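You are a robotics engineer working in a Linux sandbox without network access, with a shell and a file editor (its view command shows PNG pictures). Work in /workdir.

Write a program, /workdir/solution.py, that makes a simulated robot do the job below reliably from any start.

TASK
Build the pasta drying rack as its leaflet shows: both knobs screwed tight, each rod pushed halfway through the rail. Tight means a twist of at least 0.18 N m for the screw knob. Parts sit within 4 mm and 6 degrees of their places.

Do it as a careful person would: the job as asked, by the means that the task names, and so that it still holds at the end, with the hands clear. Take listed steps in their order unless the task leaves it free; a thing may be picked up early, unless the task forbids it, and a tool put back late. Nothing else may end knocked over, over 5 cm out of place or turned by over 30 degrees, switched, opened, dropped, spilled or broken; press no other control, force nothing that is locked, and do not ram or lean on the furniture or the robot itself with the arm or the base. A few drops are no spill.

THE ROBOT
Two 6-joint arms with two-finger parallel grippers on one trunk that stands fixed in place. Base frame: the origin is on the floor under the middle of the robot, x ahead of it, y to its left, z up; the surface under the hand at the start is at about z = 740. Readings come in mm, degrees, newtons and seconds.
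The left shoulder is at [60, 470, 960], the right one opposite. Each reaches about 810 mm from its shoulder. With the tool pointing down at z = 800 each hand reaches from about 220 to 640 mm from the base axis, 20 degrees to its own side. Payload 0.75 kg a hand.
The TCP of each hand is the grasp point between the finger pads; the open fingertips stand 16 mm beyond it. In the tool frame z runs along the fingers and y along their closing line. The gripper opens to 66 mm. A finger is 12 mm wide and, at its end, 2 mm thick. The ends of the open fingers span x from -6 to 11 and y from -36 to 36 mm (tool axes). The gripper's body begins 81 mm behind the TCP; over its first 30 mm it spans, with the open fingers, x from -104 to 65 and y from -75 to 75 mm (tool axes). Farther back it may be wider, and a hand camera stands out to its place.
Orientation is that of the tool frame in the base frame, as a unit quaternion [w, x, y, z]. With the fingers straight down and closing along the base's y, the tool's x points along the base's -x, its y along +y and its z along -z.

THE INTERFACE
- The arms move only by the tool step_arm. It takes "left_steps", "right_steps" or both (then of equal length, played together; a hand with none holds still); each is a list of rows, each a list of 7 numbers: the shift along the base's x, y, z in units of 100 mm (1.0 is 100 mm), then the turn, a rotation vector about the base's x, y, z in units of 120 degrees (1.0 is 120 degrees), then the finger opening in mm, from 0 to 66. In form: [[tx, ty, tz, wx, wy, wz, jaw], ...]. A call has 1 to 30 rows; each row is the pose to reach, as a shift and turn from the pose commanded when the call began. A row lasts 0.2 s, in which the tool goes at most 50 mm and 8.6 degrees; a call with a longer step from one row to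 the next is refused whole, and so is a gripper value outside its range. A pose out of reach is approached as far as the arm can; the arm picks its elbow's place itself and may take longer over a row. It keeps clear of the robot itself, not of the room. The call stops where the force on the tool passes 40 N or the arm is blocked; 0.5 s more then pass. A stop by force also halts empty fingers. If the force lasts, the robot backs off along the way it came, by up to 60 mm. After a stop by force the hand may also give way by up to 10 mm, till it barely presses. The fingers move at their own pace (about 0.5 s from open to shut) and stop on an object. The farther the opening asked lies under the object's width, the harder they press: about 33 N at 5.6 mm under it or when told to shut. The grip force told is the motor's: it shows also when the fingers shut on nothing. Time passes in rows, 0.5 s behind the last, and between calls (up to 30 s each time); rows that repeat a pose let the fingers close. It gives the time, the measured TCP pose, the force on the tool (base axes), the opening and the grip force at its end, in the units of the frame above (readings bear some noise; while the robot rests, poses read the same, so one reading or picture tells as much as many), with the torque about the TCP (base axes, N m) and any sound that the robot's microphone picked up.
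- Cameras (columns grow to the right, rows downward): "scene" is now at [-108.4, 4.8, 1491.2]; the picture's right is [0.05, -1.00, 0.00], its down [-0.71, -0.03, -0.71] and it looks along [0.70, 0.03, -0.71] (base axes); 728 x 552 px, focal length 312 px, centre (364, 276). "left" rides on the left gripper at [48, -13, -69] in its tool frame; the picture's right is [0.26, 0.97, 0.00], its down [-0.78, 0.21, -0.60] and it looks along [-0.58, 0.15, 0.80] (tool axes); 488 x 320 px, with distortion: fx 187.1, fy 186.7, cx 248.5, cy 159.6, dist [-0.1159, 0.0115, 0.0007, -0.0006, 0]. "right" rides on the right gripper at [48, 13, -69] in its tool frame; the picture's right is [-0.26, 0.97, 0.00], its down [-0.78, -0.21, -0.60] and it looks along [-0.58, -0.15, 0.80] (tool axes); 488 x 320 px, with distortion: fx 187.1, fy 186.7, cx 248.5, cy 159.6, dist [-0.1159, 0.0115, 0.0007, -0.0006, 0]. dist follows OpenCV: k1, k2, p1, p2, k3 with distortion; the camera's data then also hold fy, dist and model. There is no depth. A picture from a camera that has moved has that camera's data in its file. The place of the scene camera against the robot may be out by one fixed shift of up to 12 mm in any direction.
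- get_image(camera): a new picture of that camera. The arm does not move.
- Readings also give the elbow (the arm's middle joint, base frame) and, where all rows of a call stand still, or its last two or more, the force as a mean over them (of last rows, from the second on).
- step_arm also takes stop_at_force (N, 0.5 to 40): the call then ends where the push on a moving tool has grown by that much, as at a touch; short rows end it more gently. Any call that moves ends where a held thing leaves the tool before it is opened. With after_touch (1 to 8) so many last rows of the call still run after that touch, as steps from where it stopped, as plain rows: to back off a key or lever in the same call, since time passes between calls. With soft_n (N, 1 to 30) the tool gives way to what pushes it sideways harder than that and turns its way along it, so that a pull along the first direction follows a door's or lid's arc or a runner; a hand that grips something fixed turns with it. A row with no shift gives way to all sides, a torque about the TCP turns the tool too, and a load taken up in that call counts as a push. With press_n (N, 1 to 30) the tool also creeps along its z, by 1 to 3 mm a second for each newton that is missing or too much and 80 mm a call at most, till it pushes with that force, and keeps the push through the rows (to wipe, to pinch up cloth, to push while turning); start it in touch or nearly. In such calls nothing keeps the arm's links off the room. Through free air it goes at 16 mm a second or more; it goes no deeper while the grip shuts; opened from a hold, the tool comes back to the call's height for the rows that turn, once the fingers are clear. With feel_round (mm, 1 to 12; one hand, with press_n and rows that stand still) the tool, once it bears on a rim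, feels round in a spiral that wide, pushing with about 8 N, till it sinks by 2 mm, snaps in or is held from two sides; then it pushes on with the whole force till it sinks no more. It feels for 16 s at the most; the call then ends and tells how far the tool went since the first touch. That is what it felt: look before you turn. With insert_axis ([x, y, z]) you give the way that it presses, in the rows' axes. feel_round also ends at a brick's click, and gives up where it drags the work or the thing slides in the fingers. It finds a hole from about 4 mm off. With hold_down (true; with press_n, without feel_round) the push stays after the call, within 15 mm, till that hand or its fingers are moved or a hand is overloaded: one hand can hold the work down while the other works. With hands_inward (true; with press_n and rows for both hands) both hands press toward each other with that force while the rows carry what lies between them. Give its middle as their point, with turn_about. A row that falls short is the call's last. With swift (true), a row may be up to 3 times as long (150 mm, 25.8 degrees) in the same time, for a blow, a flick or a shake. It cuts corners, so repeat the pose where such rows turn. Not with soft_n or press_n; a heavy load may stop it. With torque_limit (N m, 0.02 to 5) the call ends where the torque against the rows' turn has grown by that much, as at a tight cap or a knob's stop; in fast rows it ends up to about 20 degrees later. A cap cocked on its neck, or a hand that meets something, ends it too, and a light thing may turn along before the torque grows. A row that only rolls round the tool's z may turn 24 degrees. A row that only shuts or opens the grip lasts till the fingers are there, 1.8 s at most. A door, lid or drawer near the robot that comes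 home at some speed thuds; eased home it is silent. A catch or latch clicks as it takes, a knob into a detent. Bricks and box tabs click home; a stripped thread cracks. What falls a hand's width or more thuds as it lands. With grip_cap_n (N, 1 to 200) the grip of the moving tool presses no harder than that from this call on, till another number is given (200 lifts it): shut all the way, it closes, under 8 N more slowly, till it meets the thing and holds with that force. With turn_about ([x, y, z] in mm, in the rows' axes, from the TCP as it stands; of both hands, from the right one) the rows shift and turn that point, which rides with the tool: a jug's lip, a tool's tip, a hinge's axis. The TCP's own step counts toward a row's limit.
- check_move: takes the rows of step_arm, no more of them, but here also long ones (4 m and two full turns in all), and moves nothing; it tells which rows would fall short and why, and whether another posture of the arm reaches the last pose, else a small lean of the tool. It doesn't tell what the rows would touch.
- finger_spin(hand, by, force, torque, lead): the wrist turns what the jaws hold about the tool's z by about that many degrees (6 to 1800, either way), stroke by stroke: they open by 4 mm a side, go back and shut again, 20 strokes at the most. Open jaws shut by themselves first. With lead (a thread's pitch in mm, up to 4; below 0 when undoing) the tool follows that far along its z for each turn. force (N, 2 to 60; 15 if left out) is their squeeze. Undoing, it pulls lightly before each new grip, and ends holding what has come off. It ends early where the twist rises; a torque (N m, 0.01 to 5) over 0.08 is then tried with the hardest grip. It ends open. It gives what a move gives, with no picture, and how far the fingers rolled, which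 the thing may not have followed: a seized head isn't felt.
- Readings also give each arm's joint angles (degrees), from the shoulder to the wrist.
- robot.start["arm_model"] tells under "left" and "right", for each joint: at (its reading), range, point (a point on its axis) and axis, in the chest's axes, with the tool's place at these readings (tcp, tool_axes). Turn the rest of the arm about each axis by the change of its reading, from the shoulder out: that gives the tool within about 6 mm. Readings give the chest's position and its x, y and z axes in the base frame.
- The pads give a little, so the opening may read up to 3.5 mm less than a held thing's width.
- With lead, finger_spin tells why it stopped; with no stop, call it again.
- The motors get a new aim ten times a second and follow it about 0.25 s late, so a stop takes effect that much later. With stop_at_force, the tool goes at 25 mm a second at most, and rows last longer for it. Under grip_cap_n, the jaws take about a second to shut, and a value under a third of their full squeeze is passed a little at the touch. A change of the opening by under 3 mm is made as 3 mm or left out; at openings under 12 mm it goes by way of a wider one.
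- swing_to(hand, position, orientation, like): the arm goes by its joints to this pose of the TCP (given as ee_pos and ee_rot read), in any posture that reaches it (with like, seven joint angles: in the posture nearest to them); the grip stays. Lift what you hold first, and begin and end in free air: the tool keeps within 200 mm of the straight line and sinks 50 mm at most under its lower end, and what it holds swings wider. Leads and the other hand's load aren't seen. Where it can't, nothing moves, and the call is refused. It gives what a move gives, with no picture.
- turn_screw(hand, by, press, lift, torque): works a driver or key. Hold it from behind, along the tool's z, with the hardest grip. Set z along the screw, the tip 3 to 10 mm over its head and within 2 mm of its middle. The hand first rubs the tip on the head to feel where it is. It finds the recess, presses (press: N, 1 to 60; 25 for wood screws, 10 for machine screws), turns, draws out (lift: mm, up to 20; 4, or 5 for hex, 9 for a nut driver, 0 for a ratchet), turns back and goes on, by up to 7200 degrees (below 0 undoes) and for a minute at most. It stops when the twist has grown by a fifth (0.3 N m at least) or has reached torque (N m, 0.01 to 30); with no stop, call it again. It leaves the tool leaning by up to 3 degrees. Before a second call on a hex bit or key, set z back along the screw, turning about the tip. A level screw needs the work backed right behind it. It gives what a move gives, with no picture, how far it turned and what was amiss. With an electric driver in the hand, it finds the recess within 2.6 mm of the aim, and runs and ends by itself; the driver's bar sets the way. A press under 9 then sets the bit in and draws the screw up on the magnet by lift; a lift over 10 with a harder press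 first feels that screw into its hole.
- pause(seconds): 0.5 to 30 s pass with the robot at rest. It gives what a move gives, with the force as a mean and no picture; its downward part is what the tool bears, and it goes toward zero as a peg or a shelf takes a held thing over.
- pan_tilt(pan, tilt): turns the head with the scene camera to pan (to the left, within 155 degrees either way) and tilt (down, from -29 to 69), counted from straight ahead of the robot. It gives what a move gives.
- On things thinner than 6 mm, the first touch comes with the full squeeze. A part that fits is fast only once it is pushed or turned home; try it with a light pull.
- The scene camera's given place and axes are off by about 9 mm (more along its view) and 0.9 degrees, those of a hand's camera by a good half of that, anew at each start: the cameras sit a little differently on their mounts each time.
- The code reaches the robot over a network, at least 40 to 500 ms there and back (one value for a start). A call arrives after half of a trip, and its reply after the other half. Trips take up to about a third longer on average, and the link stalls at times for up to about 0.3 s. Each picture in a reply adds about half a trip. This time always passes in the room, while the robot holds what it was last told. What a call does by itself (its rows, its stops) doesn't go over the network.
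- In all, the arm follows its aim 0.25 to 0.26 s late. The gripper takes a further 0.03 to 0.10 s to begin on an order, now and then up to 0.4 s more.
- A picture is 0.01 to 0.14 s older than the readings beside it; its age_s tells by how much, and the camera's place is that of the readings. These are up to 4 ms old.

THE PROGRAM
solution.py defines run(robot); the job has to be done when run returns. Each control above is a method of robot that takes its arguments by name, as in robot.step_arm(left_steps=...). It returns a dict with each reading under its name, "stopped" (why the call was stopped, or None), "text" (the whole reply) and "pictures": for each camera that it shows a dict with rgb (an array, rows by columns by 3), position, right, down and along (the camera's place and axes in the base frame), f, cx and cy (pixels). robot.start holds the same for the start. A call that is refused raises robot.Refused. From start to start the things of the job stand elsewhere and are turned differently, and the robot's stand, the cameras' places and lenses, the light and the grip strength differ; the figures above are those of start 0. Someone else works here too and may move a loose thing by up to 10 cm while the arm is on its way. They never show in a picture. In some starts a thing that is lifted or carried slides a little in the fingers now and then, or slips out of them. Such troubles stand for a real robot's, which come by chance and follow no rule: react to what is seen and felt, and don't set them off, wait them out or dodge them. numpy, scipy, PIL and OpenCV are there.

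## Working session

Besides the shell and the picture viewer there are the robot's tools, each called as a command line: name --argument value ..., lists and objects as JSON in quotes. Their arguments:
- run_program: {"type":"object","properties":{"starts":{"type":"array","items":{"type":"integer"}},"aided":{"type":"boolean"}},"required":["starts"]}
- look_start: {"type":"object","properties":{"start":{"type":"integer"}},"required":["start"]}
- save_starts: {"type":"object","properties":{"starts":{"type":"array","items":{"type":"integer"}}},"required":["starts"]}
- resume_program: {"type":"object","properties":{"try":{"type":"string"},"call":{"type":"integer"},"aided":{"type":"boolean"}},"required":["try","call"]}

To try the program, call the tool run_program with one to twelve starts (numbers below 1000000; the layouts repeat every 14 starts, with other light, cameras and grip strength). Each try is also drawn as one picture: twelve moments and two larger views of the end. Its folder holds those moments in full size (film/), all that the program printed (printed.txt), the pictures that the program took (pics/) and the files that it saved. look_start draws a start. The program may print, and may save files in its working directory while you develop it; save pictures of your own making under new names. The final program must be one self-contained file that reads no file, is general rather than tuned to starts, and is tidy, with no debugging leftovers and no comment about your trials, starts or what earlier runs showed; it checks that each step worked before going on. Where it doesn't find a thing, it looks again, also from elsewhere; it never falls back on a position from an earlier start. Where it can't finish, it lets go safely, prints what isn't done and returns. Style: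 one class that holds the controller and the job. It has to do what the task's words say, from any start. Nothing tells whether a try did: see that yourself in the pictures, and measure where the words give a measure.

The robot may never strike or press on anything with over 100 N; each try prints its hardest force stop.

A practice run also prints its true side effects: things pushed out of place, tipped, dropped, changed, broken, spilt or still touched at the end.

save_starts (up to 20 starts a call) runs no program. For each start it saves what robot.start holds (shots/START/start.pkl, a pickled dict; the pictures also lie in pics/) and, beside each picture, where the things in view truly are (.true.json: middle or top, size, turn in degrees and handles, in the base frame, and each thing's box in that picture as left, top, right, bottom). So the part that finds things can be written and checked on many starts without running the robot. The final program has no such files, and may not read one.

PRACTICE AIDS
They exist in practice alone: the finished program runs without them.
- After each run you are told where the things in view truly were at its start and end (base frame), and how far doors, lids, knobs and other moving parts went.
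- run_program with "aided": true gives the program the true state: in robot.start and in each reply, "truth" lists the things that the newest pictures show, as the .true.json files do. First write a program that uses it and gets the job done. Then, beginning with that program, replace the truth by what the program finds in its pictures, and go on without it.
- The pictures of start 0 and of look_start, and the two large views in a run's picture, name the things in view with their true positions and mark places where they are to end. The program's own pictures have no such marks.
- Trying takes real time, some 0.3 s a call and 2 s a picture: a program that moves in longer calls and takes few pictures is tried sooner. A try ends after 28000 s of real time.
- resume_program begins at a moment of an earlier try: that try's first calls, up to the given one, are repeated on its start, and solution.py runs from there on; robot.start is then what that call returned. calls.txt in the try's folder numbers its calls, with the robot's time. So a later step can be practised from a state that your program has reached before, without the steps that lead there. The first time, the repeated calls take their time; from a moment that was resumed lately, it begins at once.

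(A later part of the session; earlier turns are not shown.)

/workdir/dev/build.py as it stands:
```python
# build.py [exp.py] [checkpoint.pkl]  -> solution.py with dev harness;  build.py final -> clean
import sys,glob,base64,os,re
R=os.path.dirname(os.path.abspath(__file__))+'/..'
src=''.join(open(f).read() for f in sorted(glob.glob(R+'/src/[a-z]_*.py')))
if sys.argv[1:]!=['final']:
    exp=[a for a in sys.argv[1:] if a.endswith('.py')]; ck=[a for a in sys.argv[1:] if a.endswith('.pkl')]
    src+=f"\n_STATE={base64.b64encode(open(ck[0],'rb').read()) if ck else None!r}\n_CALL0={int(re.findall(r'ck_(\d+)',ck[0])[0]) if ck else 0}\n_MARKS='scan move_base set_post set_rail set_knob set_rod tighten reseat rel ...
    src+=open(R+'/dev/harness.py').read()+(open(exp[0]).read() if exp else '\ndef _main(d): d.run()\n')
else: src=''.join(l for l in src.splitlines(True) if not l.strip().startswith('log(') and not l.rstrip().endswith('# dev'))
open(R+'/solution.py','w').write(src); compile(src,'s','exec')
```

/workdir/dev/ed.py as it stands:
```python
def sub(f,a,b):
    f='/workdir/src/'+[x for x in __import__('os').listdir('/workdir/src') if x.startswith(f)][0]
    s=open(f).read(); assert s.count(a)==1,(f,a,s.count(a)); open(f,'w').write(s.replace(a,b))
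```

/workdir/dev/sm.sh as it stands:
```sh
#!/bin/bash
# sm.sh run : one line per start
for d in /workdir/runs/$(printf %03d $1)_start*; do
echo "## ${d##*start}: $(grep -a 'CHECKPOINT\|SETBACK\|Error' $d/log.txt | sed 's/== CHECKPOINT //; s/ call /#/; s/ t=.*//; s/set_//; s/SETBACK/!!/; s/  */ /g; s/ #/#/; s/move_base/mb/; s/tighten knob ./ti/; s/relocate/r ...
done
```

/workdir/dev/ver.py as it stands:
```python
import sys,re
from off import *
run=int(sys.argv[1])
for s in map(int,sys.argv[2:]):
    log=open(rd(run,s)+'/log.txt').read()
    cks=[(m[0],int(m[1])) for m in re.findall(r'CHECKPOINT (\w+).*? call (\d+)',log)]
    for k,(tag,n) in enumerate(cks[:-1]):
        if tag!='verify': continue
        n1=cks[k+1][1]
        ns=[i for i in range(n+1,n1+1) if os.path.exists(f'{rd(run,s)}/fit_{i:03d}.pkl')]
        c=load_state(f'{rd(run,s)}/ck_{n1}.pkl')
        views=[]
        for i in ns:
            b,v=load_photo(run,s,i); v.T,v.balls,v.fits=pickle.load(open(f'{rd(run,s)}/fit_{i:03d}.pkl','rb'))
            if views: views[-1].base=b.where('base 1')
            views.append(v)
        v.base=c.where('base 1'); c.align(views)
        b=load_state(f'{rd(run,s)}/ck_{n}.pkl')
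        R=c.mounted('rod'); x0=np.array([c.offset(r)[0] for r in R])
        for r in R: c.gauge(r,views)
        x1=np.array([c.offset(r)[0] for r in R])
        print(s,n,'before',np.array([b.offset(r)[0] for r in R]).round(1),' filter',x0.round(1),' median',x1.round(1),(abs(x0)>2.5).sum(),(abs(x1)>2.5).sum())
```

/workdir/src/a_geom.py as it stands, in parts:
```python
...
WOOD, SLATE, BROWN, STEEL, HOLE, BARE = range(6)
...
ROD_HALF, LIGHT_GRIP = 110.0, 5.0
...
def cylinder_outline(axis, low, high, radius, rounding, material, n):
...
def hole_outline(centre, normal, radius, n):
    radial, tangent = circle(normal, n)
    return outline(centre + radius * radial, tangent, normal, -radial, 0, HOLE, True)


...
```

```bash
cd /workdir/dev && python3 - <<'EOF'
from ed import sub
sub('a','''        outline=cylinder_outline(X, -ROD_HALF, ROD_HALF, 6, 1.5, WOOD, 16)),''',
'''        outline=np.vstack([cylinder_outline(X, -ROD_HALF, ROD_HALF, 6, 1.5, WOOD, 16)]
                          + [hole_outline((ROD_HALF - 0.25) * n, n, 5.35, 16) for n in (X, -X)])),''')
sub('a','''def hole_outline(centre, normal, radius, n):
''','''def hole_outline(centre, normal, radius, n):
    """The rim of a dark disc in wood: a hole, or the shaded end of a rod."""
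''')
EOF
python3 ver.py 25 124 127 130 126 | cut -c1-200; cd ..; python3 dev/build.py
```

```text
124 686 before [-1.1  0.1 -0.6  1.4  0.7 -0.2  0.3]  filter [-3.4  0.3 -0.6  1.2  1.   0.2  0. ]  median [-2.9  0.6 -0.3  1.3  0.9  0.5 -0.1] 1 1
124 722 before [ 1.3  0.2 -0.6  1.1  1.1  0.1 -0.1]  filter [ 4.  -0.3 -1.6  1.  -1.1  2.   1.1]  median [ 0.9  0.   1.2  1.3 -0.6  0.2 -0. ] 1 0
124 754 before [ 1.1 -0.4 -1.7  1.  -1.   1.9  1.1]  filter [ 0.9  0.1 -0.7  1.2  2.1 -0.5 -0.1]  median [ 0.5 -0.1 -1.   1.6  1.6  0.4  0.2] 0 0
127 809 before [ 1.1  0.1  1.   0.9 -0.1 -0.6  0.2]  filter [-1.4 -0.   1.2 -4.6 -2.7 -4.9  0.9]  median [ 1.3  0.1  0.7  0.7 -0.2 -0.3  0.7] 3 0
127 887 before [-1.   0.1  1.4 -0.8 -0.8 -0.4  1.1]  filter [ 1.7 -0.2  1.1 -1.2 -5.8 -0.8  1. ]  median [ 2.   0.2  1.3 -1.3 -1.6 -0.7  1. ] 1 0
127 931 before [ 1.7 -0.2  1.1 -1.1 -0.1 -0.8  1. ]  filter [ 2.   6.4  1.4 -1.3 -0.  -0.9  1.1]  median [ 2.  -0.1  1.3 -1.2 -0.1 -0.8  1.1] 1 0
127 964 before [ 2.  -0.3  1.4 -1.3 -0.  -0.9  1.1]  filter [ 4.3  0.4  0.2 -1.6 -0.1 -1.1  1.1]  median [ 1.2  0.5  1.2 -0.5  0.1 -0.6  0.7] 1 0
127 1001 before [-1.4  0.4  0.3 -1.7 -0.2 -1.2  1.1]  filter [-1.3 -0.1  1.1 -1.5 -1.4 -0.9  0.8]  median [-1.3 -0.   1.1 -1.4 -0.5 -1.   1. ] 0 0
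130 708 before [ 1.  -0.6 -1.5  1.   0.5 -2.2 -0.5]  filter [ 4.3 -2.6 -1.  -8.1  1.5 -1.9 -0.1]  median [ 3.8 -2.7 -0.9 -5.6  0.5 -1.7 -0.2] 3 3
130 783 before [ 0.  -0.1 -1.   1.4  1.5 -1.8 -0.1]  filter [-0.1  0.  -1.3  1.4  0.9 -1.3  0.6]  median [ 0.1  0.2 -1.2  1.7  0.9 -1.2 -0.1] 0 0
126 748 before [-1.  -1.3 -0.8  1.3  0.4 -0.2 -1.4]  filter [-1.1 -1.4 -1.2  2.8 -1.5 -1.  -0.9]  median [-1.2 -0.9 -1.1  0.5  0.7 -0.2 -1.8] 1 0
126 784 before [-1.2 -1.3 -1.1  0.7 -1.5 -1.  -0.9]  filter [-1.  -1.1 -1.   0.8  0.9 -0.3 -1.4]  median [-1.  -1.3 -1.1  0.8  1.2 -0.6 -1.4] 0 0
```

run_program --starts '[136,137,138,139,140,141,142,143,144,145,146,147]'

```text
start 136: the program ran to its end; ended at 1327 s after 949 calls; force stops 2, the hardest at 40 N; side effects: none; picture: runs/028_start136/film.png
truly, at the start (base frame, mm): slate base middle [553.0, 3.0, 760.0], turned 180.0 degrees; square post middle [449.0, -108.0, 832.0], turned -113.0 degrees; square post middle [710.0, -131.0, 832.0], turned -124.0 degrees; drilled rail middle [587.0, -253.0, 752.0], turned 176.0 degrees; drying rod middle [415.0, 514.0, 758.0], turned -78.0 degrees; drying rod middle [422.0, 485.0, 758.0], turned -78.0 degrees; drying rod middle [428.0, 456.0, 758.0], turned -78.0 degrees; drying rod middle [434.0, 426.0, 758.0], turned -78.0 degrees; drying rod middle [440.0, 397.0, 758.0], turned -78.0 degrees; drying rod middle [446.0, 368.0, 758.0], turned -78.0 degrees; drying rod middle [453.0, 338.0, 758.0], turned -78.0 degrees; screw knob middle [298.0, -79.0, 754.0], turned -176.0 degrees; screw knob middle [569.0, 145.0, 754.0], turned -148.0 degrees; rod rest middle [434.0, 428.0, 749.0], turned -78.0 degrees; pasta rack leaflet middle [788.0, 349.0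, 873.0], turned -96.0 degrees
truly, at the end (base frame, mm): slate base middle [359.0, 39.0, 760.0], turned 83.0 degrees; square post middle [376.0, 168.0, 850.0], turned -9.0 degrees; square post middle [343.0, -90.0, 850.0], turned 81.0 degrees; drilled rail middle [359.0, 40.0, 920.0], turned -97.0 degrees; drying rod middle [371.0, 134.0, 919.0], turned -97.0 degrees; drying rod middle [368.0, 102.0, 919.0], turned -97.0 degrees; drying rod middle [362.0, 71.0, 919.0], turned -97.0 degrees; drying rod middle [359.0, 39.0, 919.0], turned -97.0 degrees; drying rod middle [355.0, 7.0, 919.0], turned -97.0 degrees; drying rod middle [351.0, -24.0, 919.0], turned -97.0 degrees; drying rod middle [347.0, -56.0, 919.0], turned -97.0 degrees; screw knob middle [343.0, -90.0, 946.0], turned 118.0 degrees; screw knob middle [376.0, 168.0, 946.0], turned -175.0 degrees; icing nozzle middle [457.0, -415.0, 760.0], turned -90.0 degrees; icing nozzle middle [445.0, -470.0, 760.0], turned -90.0 degrees; icing nozzle middle [445.0, -360.0, 760.0], turned -90.0 degrees
Setback: the post 2 does not go in
The rack is built.
real 2030 cpu 157

start 137: the program ran to its end; ended at 1113 s after 692 calls; force stops 0; side effects: none; picture: runs/028_start137/film.png
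truly, at the start (base frame, mm): slate base middle [474.0, 68.0, 760.0], turned 121.0 degrees; square post middle [547.0, -131.0, 832.0], turned -87.0 degrees; square post middle [653.0, -128.0, 832.0], turned -62.0 degrees; drilled rail middle [493.0, -279.0, 752.0], turned -5.0 degrees; drying rod middle [473.0, 473.0, 758.0], turned -65.0 degrees; drying rod middle [486.0, 446.0, 758.0], turned -65.0 degrees; drying rod middle [498.0, 418.0, 758.0], turned -65.0 degrees; drying rod middle [511.0, 391.0, 758.0], turned -65.0 degrees; drying rod middle [523.0, 364.0, 758.0], turned -65.0 degrees; drying rod middle [536.0, 337.0, 758.0], turned -65.0 degrees; drying rod middle [549.0, 309.0, 758.0], turned -65.0 degrees; screw knob middle [431.0, -163.0, 754.0], turned 126.0 degrees; screw knob middle [626.0, -185.0, 754.0], turned 5.0 degrees; rod rest middle [510.0, 393.0, 749.0], turned -65.0 degrees; icing nozzle middle [445.0, -360.0, 760.0], turned -90.0 degrees; icing nozzle middle [457.0, -415.0, 760.0], turned -90.0 degrees
truly, at the end (base frame, mm): slate base middle [365.0, 38.0, 760.0], turned 84.0 degrees; square post middle [379.0, 167.0, 850.0], turned -98.0 degrees; square post middle [350.0, -91.0, 850.0], turned -98.0 degrees; drilled rail middle [364.0, 37.0, 920.0], turned -97.0 degrees; drying rod middle [373.0, 133.0, 919.0], turned -96.0 degrees; drying rod middle [371.0, 100.0, 919.0], turned -97.0 degrees; drying rod middle [367.0, 69.0, 919.0], turned -97.0 degrees; drying rod middle [365.0, 37.0, 919.0], turned -97.0 degrees; drying rod middle [361.0, 5.0, 919.0], turned 83.0 degrees; drying rod middle [358.0, -27.0, 919.0], turned -97.0 degrees; drying rod middle [354.0, -59.0, 919.0], turned 83.0 degrees; screw knob middle [350.0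, -91.0, 946.0], turned 113.0 degrees; screw knob middle [379.0, 167.0, 946.0], turned 69.0 degrees; icing nozzle middle [457.0, -415.0, 760.0], turned -90.0 degrees; icing nozzle middle [445.0, -470.0, 760.0], turned -90.0 degrees; icing nozzle middle [445.0, -360.0, 760.0], turned -90.0 degrees
The rack is built.
real 1686 cpu 110

start 138: the program ran to its end; ended at 1007 s after 715 calls; force stops 0; side effects: none; picture: runs/028_start138/film.png
truly, at the start (base frame, mm): slate base middle [486.0, -13.0, 760.0], turned 30.0 degrees; square post middle [489.0, -200.0, 832.0], turned -82.0 degrees; square post middle [655.0, -231.0, 832.0], turned -125.0 degrees; drilled rail middle [590.0, -289.0, 752.0], turned 4.0 degrees; drying rod middle [412.0, 409.0, 758.0], turned -81.0 degrees; drying rod middle [417.0, 380.0, 758.0], turned -81.0 degrees; drying rod middle [422.0, 350.0, 758.0], turned -81.0 degrees; drying rod middle [427.0, 320.0, 758.0], turned -81.0 degrees; drying rod middle [432.0, 291.0, 758.0], turned -81.0 degrees; drying rod middle [436.0, 261.0, 758.0], turned -81.0 degrees; drying rod middle [441.0, 232.0, 758.0], turned -81.0 degrees; screw knob middle [589.0, -424.0, 754.0], turned 156.0 degrees; screw knob middle [454.0, -355.0, 754.0], turned 161.0 degrees; rod rest middle [426.0, 322.0, 749.0], turned -81.0 degrees; icing nozzle middle [445.0, -460.0, 760.0], turned -90.0 degrees
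truly, at the end (base frame, mm): slate base middle [368.0, 13.0, 760.0], turned 78.0 degrees; square post middle [340.0, -114.0, 850.0], turned -14.0 degrees; square post middle [396.0, 140.0, 850.0], turned -104.0 degrees; drilled rail middle [368.0, 14.0, 920.0], turned 77.0 degrees; drying rod middle [389.0, 107.0, 919.0], turned -103.0 degrees; drying rod middle [384.0, 76.0, 919.0], turned -102.0 degrees; drying rod middle [376.0, 44.0, 919.0], turned -103.0 degrees; drying rod middle [370.0, 14.0, 919.0], turned 77.0 degrees; drying rod middle [362.0, -18.0, 919.0], turned 77.0 degrees; drying rod middle [355.0, -50.0, 919.0], turned 77.0 degrees; drying rod middle [347.0, -81.0, 919.0], turned 77.0 degrees; screw knob middle [340.0, -114.0, 946.0], turned 64.0 degrees; screw knob middle [396.0, 140.0, 946.0], turned 90.0 degrees; icing nozzle middle [445.0, -460.0, 760.0], turned -90.0 degrees; icing nozzle middle [457.0, -515.0, 760.0], turned -90.0 degrees; rod rest middle [426.0, 322.0, 749.0], turned -81.0 degrees
The rack is built.
real 1595 cpu 109

start 139: the program ran to its end; ended at 1176 s after 743 calls; force stops 0; side effects: none; picture: runs/028_start139/film.png
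truly, at the start (base frame, mm): slate base middle [598.0, 16.0, 760.0], turned -90.0 degrees; square post middle [510.0, -247.0, 832.0], turned -53.0 degrees; square post middle [744.0, -167.0, 832.0], turned -119.0 degrees; drilled rail middle [718.0, -315.0, 752.0], turned -2.0 degrees; drying rod middle [525.0, 429.0, 758.0], turned -92.0 degrees; drying rod middle [524.0, 399.0, 758.0], turned -92.0 degrees; drying rod middle [523.0, 369.0, 758.0], turned -92.0 degrees; drying rod middle [522.0, 339.0, 758.0], turned -92.0 degrees; drying rod middle [521.0, 309.0, 758.0], turned -92.0 degrees; drying rod middle [520.0, 279.0, 758.0], turned -92.0 degrees; drying rod middle [520.0, 249.0, 758.0], turned -92.0 degrees; screw knob middle [426.0, 47.0, 754.0], turned 58.0 degrees; screw knob middle [313.0, -178.0, 754.0], turned -102.0 degrees; rod rest middle [522.0, 341.0, 749.0], turned -92.0 degrees
truly, at the end (base frame, mm): slate base middle [389.0, 20.0, 760.0], turned -98.0 degrees; square post middle [406.0, 149.0, 850.0], turned 81.0 degrees; square post middle [372.0, -108.0, 850.0], turned -9.0 degrees; drilled rail middle [389.0, 21.0, 920.0], turned 83.0 degrees; drying rod middle [400.0, 115.0, 919.0], turned -97.0 degrees; drying rod middle [398.0, 83.0, 919.0], turned -97.0 degrees; drying rod middle [394.0, 52.0, 919.0], turned -97.0 degrees; drying rod middle [391.0, 20.0, 919.0], turned -97.0 degrees; drying rod middle [387.0, -12.0, 919.0], turned -97.0 degrees; drying rod middle [381.0, -44.0, 919.0], turned -97.0 degrees; drying rod middle [377.0, -74.0, 919.0], turned -97.0 degrees; screw knob middle [406.0, 149.0, 946.0], turned -147.0 degrees; screw knob middle [372.0, -108.0, 946.0], turned -51.0 degrees; icing nozzle middle [495.0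, -460.0, 760.0], turned -90.0 degrees
The rack is built.
real 1802 cpu 125

start 140: the program ran to its end; ended at 1095 s after 708 calls; force stops 0; side effects: none; picture: runs/028_start140/film.png
truly, at the start (base frame, mm): slate base middle [381.0, 98.0, 760.0], turned 124.0 degrees; square post middle [473.0, -149.0, 832.0], turned -120.0 degrees; square post middle [626.0, -43.0, 832.0], turned -69.0 degrees; drilled rail middle [549.0, -213.0, 752.0], turned -179.0 degrees; drying rod middle [476.0, 519.0, 758.0], turned -80.0 degrees; drying rod middle [481.0, 489.0, 758.0], turned -80.0 degrees; drying rod middle [486.0, 460.0, 758.0], turned -80.0 degrees; drying rod middle [492.0, 430.0, 758.0], turned -80.0 degrees; drying rod middle [497.0, 401.0, 758.0], turned -80.0 degrees; drying rod middle [502.0, 371.0, 758.0], turned -80.0 degrees; drying rod middle [508.0, 342.0, 758.0], turned -80.0 degrees; screw knob middle [580.0, -296.0, 754.0], turned -12.0 degrees; screw knob middle [588.0, 80.0, 754.0], turned 60.0 degrees; icing nozzle middle [457.0, -525.0, 760.0], turned -90.0 degrees; cookie press caddy middle [500.0, -720.0, 754.0], turned -90.0 degrees; icing nozzle middle [445.0, -470.0, 760.0], turned -90.0 degrees
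truly, at the end (base frame, mm): slate base middle [358.0, 19.0, 760.0], turned 81.0 degrees; square post middle [378.0, 148.0, 850.0], turned -10.0 degrees; square post middle [339.0, -109.0, 850.0], turned -100.0 degrees; drilled rail middle [358.0, 20.0, 920.0], turned -99.0 degrees; drying rod middle [371.0, 114.0, 919.0], turned -99.0 degrees; drying rod middle [368.0, 83.0, 919.0], turned -99.0 degrees; drying rod middle [364.0, 51.0, 919.0], turned -99.0 degrees; drying rod middle [359.0, 19.0, 919.0], turned -98.0 degrees; drying rod middle [354.0, -12.0, 919.0], turned -99.0 degrees; drying rod middle [349.0, -44.0, 919.0], turned -99.0 degrees; drying rod middle [345.0, -75.0, 919.0], turned -99.0 degrees; screw knob middle [339.0, -109.0, 946.0], turned -68.0 degrees; screw knob middle [378.0, 148.0, 946.0], turned 31.0 degrees; icing nozzle middle [457.0, -415.0, 760.0], turned -90.0 degrees; icing nozzle middle [445.0, -470.0, 760.0], turned -90.0 degrees; icing nozzle middle [445.0, -360.0, 760.0], turned -90.0 degrees
The rack is built.
real 1659 cpu 112

start 141: the program ran to its end; ended at 1240 s after 800 calls; force stops 0; side effects: none; picture: runs/028_start141/film.png
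truly, at the start (base frame, mm): slate base middle [463.0, 88.0, 760.0], turned 156.0 degrees; square post middle [703.0, -42.0, 832.0], turned -110.0 degrees; square post middle [541.0, -119.0, 832.0], turned -89.0 degrees; drilled rail middle [637.0, -245.0, 752.0], turned 178.0 degrees; drying rod middle [461.0, 451.0, 758.0], turned -126.0 degrees; drying rod middle [443.0, 427.0, 758.0], turned -126.0 degrees; drying rod middle [426.0, 403.0, 758.0], turned -126.0 degrees; drying rod middle [408.0, 378.0, 758.0], turned -126.0 degrees; drying rod middle [391.0, 354.0, 758.0], turned -126.0 degrees; drying rod middle [373.0, 330.0, 758.0], turned -126.0 degrees; drying rod middle [356.0, 305.0, 758.0], turned -126.0 degrees; screw knob middle [365.0, -157.0, 754.0], turned 149.0 degrees; screw knob middle [483.0, -140.0, 754.0], turned 166.0 degrees; rod rest middle [409.0, 380.0, 749.0], turned -126.0 degrees; icing nozzle middle [445.0, -360.0, 760.0], turned -90.0 degrees; pasta rack leaflet middle [801.0, 241.0, 873.0], turned -97.0 degrees
truly, at the end (base frame, mm): slate base middle [356.0, 53.0, 760.0], turned 82.0 degrees; square post middle [339.0, -76.0, 850.0], turned -9.0 degrees; square post middle [373.0, 182.0, 850.0], turned -99.0 degrees; drilled rail middle [356.0, 53.0, 920.0], turned -98.0 degrees; drying rod middle [369.0, 148.0, 919.0], turned -98.0 degrees; drying rod middle [358.0, 85.0, 919.0], turned -98.0 degrees; drying rod middle [349.0, -11.0, 919.0], turned -98.0 degrees; drying rod middle [342.0, -42.0, 919.0], turned -97.0 degrees; drying rod middle [353.0, 21.0, 919.0], turned -98.0 degrees; drying rod middle [365.0, 116.0, 919.0], turned -98.0 degrees; drying rod middle [357.0, 53.0, 919.0], turned -98.0 degrees; screw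 knob middle [339.0, -76.0, 946.0], turned 38.0 degrees; screw knob middle [373.0, 182.0, 946.0], turned 102.0 degrees; icing nozzle middle [457.0, -415.0, 760.0], turned -90.0 degrees; icing nozzle middle [445.0, -470.0, 760.0], turned -90.0 degrees; rod rest middle [409.0, 380.0, 749.0], turned -126.0 degrees
Setback: the base 1 is not where it was
The rack is built.
real 1872 cpu 129

start 142: the program ran to its end; ended at 1122 s after 772 calls; force stops 0; side effects: none; picture: runs/028_start142/film.png
truly, at the start (base frame, mm): slate base middle [473.0, -69.0, 760.0], turned 176.0 degrees; square post middle [579.0, -178.0, 832.0], turned -87.0 degrees; square post middle [698.0, -142.0, 832.0], turned -91.0 degrees; drilled rail middle [671.0, -256.0, 752.0], turned -4.0 degrees; drying rod middle [383.0, 453.0, 758.0], turned -71.0 degrees; drying rod middle [393.0, 425.0, 758.0], turned -71.0 degrees; drying rod middle [402.0, 397.0, 758.0], turned -71.0 degrees; drying rod middle [412.0, 368.0, 758.0], turned -71.0 degrees; drying rod middle [421.0, 340.0, 758.0], turned -71.0 degrees; drying rod middle [431.0, 311.0, 758.0], turned -71.0 degrees; drying rod middle [441.0, 283.0, 758.0], turned -71.0 degrees; screw knob middle [424.0, 46.0, 754.0], turned 103.0 degrees; screw knob middle [324.0, -195.0, 754.0], turned -35.0 degrees; icing nozzle middle [445.0, -410.0, 760.0], turned -90.0 degrees; rod rest middle [411.0, 370.0, 749.0], turned -71.0 degrees; icing nozzle middle [457.0, -465.0, 760.0], turned -90.0 degrees
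truly, at the end (base frame, mm): slate base middle [342.0, 10.0, 760.0], turned 88.0 degrees; square post middle [346.0, 140.0, 850.0], turned -93.0 degrees; square post middle [338.0, -120.0, 850.0], turned -93.0 degrees; drilled rail middle [341.0, 9.0, 920.0], turned 88.0 degrees; drying rod middle [345.0, 105.0, 920.0], turned -92.0 degrees; drying rod middle [341.0, 73.0, 919.0], turned -92.0 degrees; drying rod middle [342.0, 41.0, 919.0], turned -92.0 degrees; drying rod middle [340.0, 9.0, 919.0], turned -92.0 degrees; drying rod middle [342.0, -23.0, 919.0], turned 88.0 degrees; drying rod middle [338.0, -55.0, 919.0], turned -92.0 degrees; drying rod middle [337.0, -86.0, 919.0], turned -92.0 degrees; screw knob middle [338.0, -120.0, 946.0], turned -160.0 degrees; screw knob middle [346.0, 140.0, 946.0], turned -161.0 degrees; icing nozzle middle [445.0, -410.0, 760.0], turned -90.0 degrees; icing nozzle middle [457.0, -465.0, 760.0], turned -90.0 degrees; rod rest middle [411.0, 370.0, 749.0], turned -71.0 degrees
The rack is built.
real 1823 cpu 135

start 143: the program ran to its end; ended at 1681 s after 746 calls; force stops 0; side effects: none; picture: runs/028_start143/film.png
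truly, at the start (base frame, mm): slate base middle [562.0, 112.0, 760.0], turned -3.0 degrees; square post middle [575.0, -182.0, 832.0], turned -95.0 degrees; square post middle [673.0, -115.0, 832.0], turned -114.0 degrees; drilled rail middle [666.0, -366.0, 752.0], turned -29.0 degrees; drying rod middle [520.0, 418.0, 758.0], turned -54.0 degrees; drying rod middle [538.0, 394.0, 758.0], turned -54.0 degrees; drying rod middle [556.0, 370.0, 758.0], turned -54.0 degrees; drying rod middle [574.0, 346.0, 758.0], turned -54.0 degrees; drying rod middle [591.0, 322.0, 758.0], turned -54.0 degrees; drying rod middle [609.0, 298.0, 758.0], turned -54.0 degrees; drying rod middle [627.0, 274.0, 758.0], turned -54.0 degrees; screw knob middle [440.0, -116.0, 754.0], turned -142.0 degrees; screw knob middle [386.0, -11.0, 754.0], turned 37.0 degrees; rod rest middle [573.0, 347.0, 749.0], turned -54.0 degrees
truly, at the end (base frame, mm): slate base middle [352.0, 24.0, 760.0], turned 72.0 degrees; square post middle [392.0, 148.0, 850.0], turned -108.0 degrees; square post middle [313.0, -100.0, 850.0], turned 163.0 degrees; drilled rail middle [347.0, 106.0, 771.0], turned 91.0 degrees; drying rod middle [520.0, 418.0, 758.0], turned -54.0 degrees; drying rod middle [538.0, 394.0, 758.0], turned -54.0 degrees; drying rod middle [556.0, 370.0, 758.0], turned -54.0 degrees; drying rod middle [574.0, 346.0, 758.0], turned -54.0 degrees; drying rod middle [591.0, 322.0, 758.0], turned -54.0 degrees; drying rod middle [609.0, 298.0, 758.0], turned -54.0 degrees; drying rod middle [627.0, 274.0, 758.0], turned -54.0 degrees; screw knob middle [440.0, -116.0, 754.0], turned -142.0 degrees; screw knob middle [337.0, -160.0, 754.0], turned 118.0 degrees; icing nozzle middle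 [495.0, -460.0, 760.0], turned -90.0 degrees
Setback: the knob 1 did not stay in its place
Setback: the base 1 is not where it was
Setback: no rail is within reach
and, np.array(rows + [last])):
           ~~~~~~~~~^^^^^^^^^^^^^^^^^^^^^^^^^^^^^^^
  File "solution.py", line 910, in send
    self.read(self.robot.step_arm(**{hand + "_steps": rows.tolist()}, **options))
              ~~~~~~~~~~~~~~~~~~~^^^^^^^^^^^^^^^^^^^^^^^^^^^^^^^^^^^^^^^^^^^^^^^
  File "solution.py", line 1927, in g
    if _time.time()-s.t0>_REAL or _time.process_time()>500 or s.n-_CALL0>1500: raise KeyboardInterrupt('dev time guard')
                                                                               ^^^^^^^^^^^^^^^^^^^^^^^^^^^^^^^^^^^^^^^^^
KeyboardInterrupt: dev time guard

real 2322 cpu 512

start 144: the program ran to its end; ended at 1141 s after 741 calls; force stops 0; side effects: none; picture: runs/028_start144/film.png
truly, at the start (base frame, mm): slate base middle [429.0, 209.0, 760.0], turned 179.0 degrees; square post middle [554.0, -115.0, 832.0], turned -128.0 degrees; square post middle [723.0, -77.0, 832.0], turned -101.0 degrees; drilled rail middle [644.0, -296.0, 752.0], turned -163.0 degrees; drying rod middle [479.0, 490.0, 758.0], turned -87.0 degrees; drying rod middle [481.0, 460.0, 758.0], turned -87.0 degrees; drying rod middle [483.0, 430.0, 758.0], turned -87.0 degrees; drying rod middle [485.0, 400.0, 758.0], turned -87.0 degrees; drying rod middle [486.0, 370.0, 758.0], turned -87.0 degrees; drying rod middle [488.0, 340.0, 758.0], turned -87.0 degrees; drying rod middle [490.0, 310.0, 758.0], turned -87.0 degrees; screw knob middle [333.0, -202.0, 754.0], turned -53.0 degrees; screw knob middle [616.0, -168.0, 754.0], turned -70.0 degrees; rod rest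 middle [485.0, 402.0, 749.0], turned -87.0 degrees; icing nozzle middle [457.0, -525.0, 760.0], turned -90.0 degrees; cookie press caddy middle [500.0, -720.0, 754.0], turned -90.0 degrees
truly, at the end (base frame, mm): slate base middle [366.0, 26.0, 760.0], turned -100.0 degrees; square post middle [344.0, -102.0, 850.0], turned -101.0 degrees; square post middle [388.0, 154.0, 850.0], turned 79.0 degrees; drilled rail middle [366.0, 26.0, 920.0], turned -100.0 degrees; drying rod middle [383.0, 120.0, 919.0], turned -98.0 degrees; drying rod middle [376.0, 88.0, 919.0], turned -100.0 degrees; drying rod middle [373.0, 57.0, 919.0], turned -100.0 degrees; drying rod middle [366.0, 25.0, 919.0], turned -100.0 degrees; drying rod middle [363.0, -7.0, 919.0], turned -100.0 degrees; drying rod middle [355.0, -38.0, 919.0], turned -100.0 degrees; drying rod middle [351.0, -70.0, 919.0], turned -100.0 degrees; screw knob middle [344.0, -102.0, 946.0], turned -48.0 degrees; screw knob middle [388.0, 154.0, 946.0], turned -13.0 degrees; icing nozzle middle [457.0, -415.0, 760.0], turned -90.0 degrees; icing nozzle middle [445.0, -470.0, 760.0], turned -90.0 degrees; icing nozzle middle [445.0, -360.0, 760.0], turned -90.0 degrees
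The rack is built.
real 1728 cpu 115

start 145: the program ran to its end; ended at 1369 s after 905 calls; force stops 0; side effects: none; picture: runs/028_start145/film.png
truly, at the start (base frame, mm): slate base middle [554.0, -66.0, 760.0], turned -16.0 degrees; square post middle [641.0, -197.0, 832.0], turned -88.0 degrees; square post middle [711.0, -238.0, 832.0], turned -82.0 degrees; drilled rail middle [585.0, -329.0, 752.0], turned -174.0 degrees; drying rod middle [469.0, 290.0, 758.0], turned -72.0 degrees; drying rod middle [478.0, 261.0, 758.0], turned -72.0 degrees; drying rod middle [488.0, 233.0, 758.0], turned -72.0 degrees; drying rod middle [497.0, 204.0, 758.0], turned -72.0 degrees; drying rod middle [507.0, 176.0, 758.0], turned -72.0 degrees; drying rod middle [516.0, 147.0, 758.0], turned -72.0 degrees; drying rod middle [526.0, 119.0, 758.0], turned -72.0 degrees; screw knob middle [484.0, -210.0, 754.0], turned -160.0 degrees; screw knob middle [588.0, -233.0, 754.0], turned -52.0 degrees; rod rest middle [497.0, 206.0, 749.0], turned -72.0 degrees; icing nozzle middle [495.0, -460.0, 760.0], turned -90.0 degrees; icing nozzle middle [507.0, -515.0, 760.0], turned -90.0 degrees
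truly, at the end (base frame, mm): slate base middle [307.0, 12.0, 760.0], turned -91.0 degrees; square post middle [310.0, 142.0, 850.0], turned -2.0 degrees; square post middle [304.0, -118.0, 850.0], turned -92.0 degrees; drilled rail middle [307.0, 13.0, 920.0], turned -91.0 degrees; drying rod middle [308.0, 108.0, 919.0], turned -91.0 degrees; drying rod middle [308.0, 76.0, 919.0], turned -91.0 degrees; drying rod middle [308.0, 44.0, 919.0], turned -91.0 degrees; drying rod middle [308.0, 12.0, 919.0], turned 89.0 degrees; drying rod middle [307.0, -20.0, 919.0], turned -91.0 degrees; drying rod middle [306.0, -52.0, 919.0], turned -91.0 degrees; drying rod middle [305.0, -83.0, 919.0], turned -91.0 degrees; screw knob middle [304.0, -118.0, 946.0], turned 136.0 degrees; screw knob middle [310.0, 142.0, 946.0], turned 11.0 degrees; icing nozzle middle [495.0, -460.0, 760.0], turned -90.0 degrees
Setback: the base 1 is not where it was
The rack is built.
real 2131 cpu 186

start 146: the program ran to its end; ended at 1112 s after 767 calls; force stops 0; side effects: none; picture: runs/028_start146/film.png
truly, at the start (base frame, mm): slate base middle [455.0, 109.0, 760.0], turned -87.0 degrees; square post middle [559.0, -82.0, 832.0], turned -119.0 degrees; square post middle [729.0, -121.0, 832.0], turned -108.0 degrees; drilled rail middle [626.0, -276.0, 752.0], turned 27.0 degrees; drying rod middle [547.0, 533.0, 758.0], turned -105.0 degrees; drying rod middle [539.0, 504.0, 758.0], turned -105.0 degrees; drying rod middle [532.0, 475.0, 758.0], turned -105.0 degrees; drying rod middle [524.0, 446.0, 758.0], turned -105.0 degrees; drying rod middle [516.0, 417.0, 758.0], turned -105.0 degrees; drying rod middle [508.0, 388.0, 758.0], turned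 -105.0 degrees; drying rod middle [500.0, 359.0, 758.0], turned -105.0 degrees; screw knob middle [561.0, 189.0, 754.0], turned 20.0 degrees; screw knob middle [616.0, 121.0, 754.0], turned 145.0 degrees; rod rest middle [524.0, 447.0, 749.0], turned -105.0 degrees
truly, at the end (base frame, mm): slate base middle [355.0, 22.0, 760.0], turned -99.0 degrees; square post middle [375.0, 150.0, 850.0], turned -100.0 degrees; square post middle [335.0, -106.0, 850.0], turned -10.0 degrees; drilled rail middle [356.0, 22.0, 920.0], turned 81.0 degrees; drying rod middle [370.0, 117.0, 919.0], turned -100.0 degrees; drying rod middle [364.0, 85.0, 919.0], turned -99.0 degrees; drying rod middle [362.0, 53.0, 919.0], turned -99.0 degrees; drying rod middle [355.0, 22.0, 919.0], turned -99.0 degrees; drying rod middle [352.0, -10.0, 919.0], turned -99.0 degrees; drying rod middle [346.0, -42.0, 919.0], turned -99.0 degrees; drying rod middle [340.0, -72.0, 919.0], turned -99.0 degrees; screw knob middle [375.0, 150.0, 946.0], turned -60.0 degrees; screw knob middle [335.0, -106.0, 946.0], turned 65.0 degrees; icing nozzle middle [457.0, -415.0, 760.0], turned -90.0 degrees; icing nozzle middle [445.0, -470.0, 760.0], turned -90.0 degrees; icing nozzle middle [445.0, -360.0, 760.0], turned -90.0 degrees
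The rack is built.
real 1789 cpu 127

start 147: the program ran to its end; ended at 1497 s after 875 calls; force stops 0; side effects: none; picture: runs/028_start147/film.png
truly, at the start (base frame, mm): slate base middle [374.0, 171.0, 760.0], turned -93.0 degrees; square post middle [483.0, -61.0, 832.0], turned -120.0 degrees; square post middle [713.0, 98.0, 832.0], turned -83.0 degrees; drilled rail middle [447.0, -162.0, 752.0], turned -11.0 degrees; drying rod middle [477.0, 555.0, 758.0], turned -87.0 degrees; drying rod middle [478.0, 525.0, 758.0], turned -87.0 degrees; drying rod middle [479.0, 495.0, 758.0], turned -87.0 degrees; drying rod middle [481.0, 465.0, 758.0], turned -87.0 degrees; drying rod middle [482.0, 435.0, 758.0], turned -87.0 degrees; drying rod middle [483.0, 405.0, 758.0], turned -87.0 degrees; drying rod middle [485.0, 375.0, 758.0], turned -87.0 degrees; screw knob middle [500.0, 34.0, 754.0], turned -113.0 degrees; screw knob middle [507.0, 263.0, 754.0], turned 32.0 degrees; rod rest middle [480.0, 467.0, 749.0], turned -87.0 degrees; icing nozzle middle [445.0, -260.0, 760.0], turned -90.0 degrees; icing nozzle middle [457.0, -315.0, 760.0], turned -90.0 degrees
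truly, at the end (base frame, mm): slate base middle [365.0, 60.0, 760.0], turned -92.0 degrees; square post middle [369.0, 190.0, 850.0], turned 176.0 degrees; square post middle [360.0, -70.0, 850.0], turned 86.0 degrees; drilled rail middle [365.0, 60.0, 920.0], turned -92.0 degrees; drying rod middle [369.0, 156.0, 919.0], turned -91.0 degrees; drying rod middle [369.0, 124.0, 919.0], turned -92.0 degrees; drying rod middle [366.0, 92.0, 919.0], turned -92.0 degrees; drying rod middle [365.0, 60.0, 919.0], turned -92.0 degrees; drying rod middle [365.0, 28.0, 919.0], turned -92.0 degrees; drying rod middle [362.0, -4.0, 919.0], turned -92.0 degrees; drying rod middle [362.0, -36.0, 919.0], turned -92.0 degrees; screw knob middle [360.0, -70.0, 946.0], turned -116.0 degrees; screw knob middle [369.0, 190.0, 946.0], turned -24.0 degrees; icing nozzle middle [445.0, -370.0, 760.0], turned -90.0 degrees; icing nozzle middle [457.0, -425.0, 760.0], turned -90.0 degrees; icing nozzle middle [457.0, -315.0, 760.0], turned -90.0 degrees
Setback: the post 2 does not go in
Setback: the post 2 is not where it was
The rack is built.
real 2146 cpu 152
```

```bash
cd /workdir; dev/sm.sh 28 | cut -c1-900; grep -hE "^   torque" runs/028_start*/log.txt | awk '{printf "%.2f ", $2}'
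```

```text
## 136: scan#5 mb#43 reloc knob 2#43 mb#62 mb#75 mb#88 mb#102 mb#116 mb#129 post#129 post#185 !! the post 2 does not go in  recover#296 scan#309 post#328 rail#365 knob#398 ti#433 knob#489 ti#526 rod#581 rod#661 rod#706 rod#752 rod#801 rod#845 rod#890 verify#931 end#949  t=1327.1
## 137: scan#5 mb#38 mb#51 mb#64 mb#78 post#78 post#111 rail#142 knob#174 ti#206 knob#265 ti#307 rod#372 rod#414 rod#458 rod#500 rod#542 rod#591 rod#634 verify#675 end#692  t=1112.6
## 138: scan#5 mb#40 mb#53 mb#66 post#66 post#109 rail#144 knob#177 ti#214 knob#277 ti#309 rod#368 rod#413 rod#455 rod#510 rod#554 rod#601 rod#651 verify#698 end#715  t=1006.6
## 139: scan#5 mb#41 reloc knob 1#41 mb#61 mb#74 mb#87 post#87 post#121 reloc post 1#121 post#139 rail#170 knob#204 ti#239 knob#298 ti#329 rod#388 rod#432 rod#475 rod#543 rod#586 rod#633 rod#675 verify#725 end#743  t=1176.2
## 140: scan#5 mb#42 mb#56 mb#69 post#69 post#102 rail#133 knob#166 ti#197 knob#253 ti#287 rod#348 rod#392 rod#435 rod#486 rod#528 rod#570 rod#612 verify#656 reseat rod 1#672 verify#691 end#708  t=1094.7
## 141: scan#5 mb#42 !! the base 1 is not where it was  recover#46 scan#52 mb#72 mb#90 mb#103 mb#116 post#116 post#148 reloc post 2#148 post#166 rail#197 knob#242 ti#277 knob#335 ti#367 rod#424 rod#476 rod#534 rod#575 rod#621 rod#667 rod#738 verify#782 end#800  t=1239.9
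## 142: scan#5 mb#39 reloc knob 2#39 mb#57 mb#73 mb#86 post#86 post#118 rail#150 knob#183 ti#217 knob#272 ti#304 rod#361 rod#414 rod#456 rod#574 rod#625 rod#672 rod#714 verify#755 end#772  t=1121.8
## 143: scan#5 mb#39 reloc knob 1#39 mb#57 mb#70 mb#85 mb#98 post#98 post#133 rail#164 knob#238 !! the knob 1 did not stay in its place  recover#276 scan#281 scan#367 mb#478 !! the base 1 is not where it was  recover#482 scan#488 mb#586 scan#607 rail#726 reloc rail 1#726 !! no rail is within reach  recover#726 scan#728 end#746  t=1680.8
## 144: scan#5 mb#41 mb#54 mb#70 mb#85 post#85 post#116 reloc post 2#116 post#136 rail#174 knob#206 ti#247 knob#306 ti#340 rod#404 rod#446 rod#491 rod#537 rod#590 rod#634 rod#681 verify#723 end#741  t=1140.7
## 145: scan#5 mb#65 mb#80 mb#93 mb#109 !! the base 1 is not where it was  recover#113 scan#121 mb#146 mb#159 mb#173 mb#187 post#187 post#221 rail#263 knob#295 ti#333 knob#391 ti#428 rod#490 rod#551 rod#593 rod#643 rod#719 rod#760 rod#802 verify#849 reseat rod 1#866 verify#887 end#905  t=1369.3
## 146: scan#5 mb#39 mb#52 mb#65 post#65 post#100 reloc post 2#100 post#118 rail#170 knob#206 ti#243 knob#303 ti#340 rod#398 rod#440 rod#489 rod#535 rod#594 rod#648 rod#694 verify#750 end#767  t=1112.4
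## 147: scan#6 mb#43 mb#56 post#56 post#95 reloc post 2#95 post#114 !! the post 2 does not go in  recover#224 !! the post 2 is not where it was  recover#236 scan#242 post#265 rail#296 knob#328 ti#361 knob#423 ti#456 rod#518 rod#559 rod#621 rod#663 rod#710 rod#768 rod#813 verify#856 end#875  t=1497.0
0.38 0.46 0.34 0.31 0.19 0.38 0.41 0.47 0.40 0.40 0.39 0.44 0.44 0.31 0.34 0.32 0.35 0.29 0.44 0.38 0.32 0.38 0.38 
```

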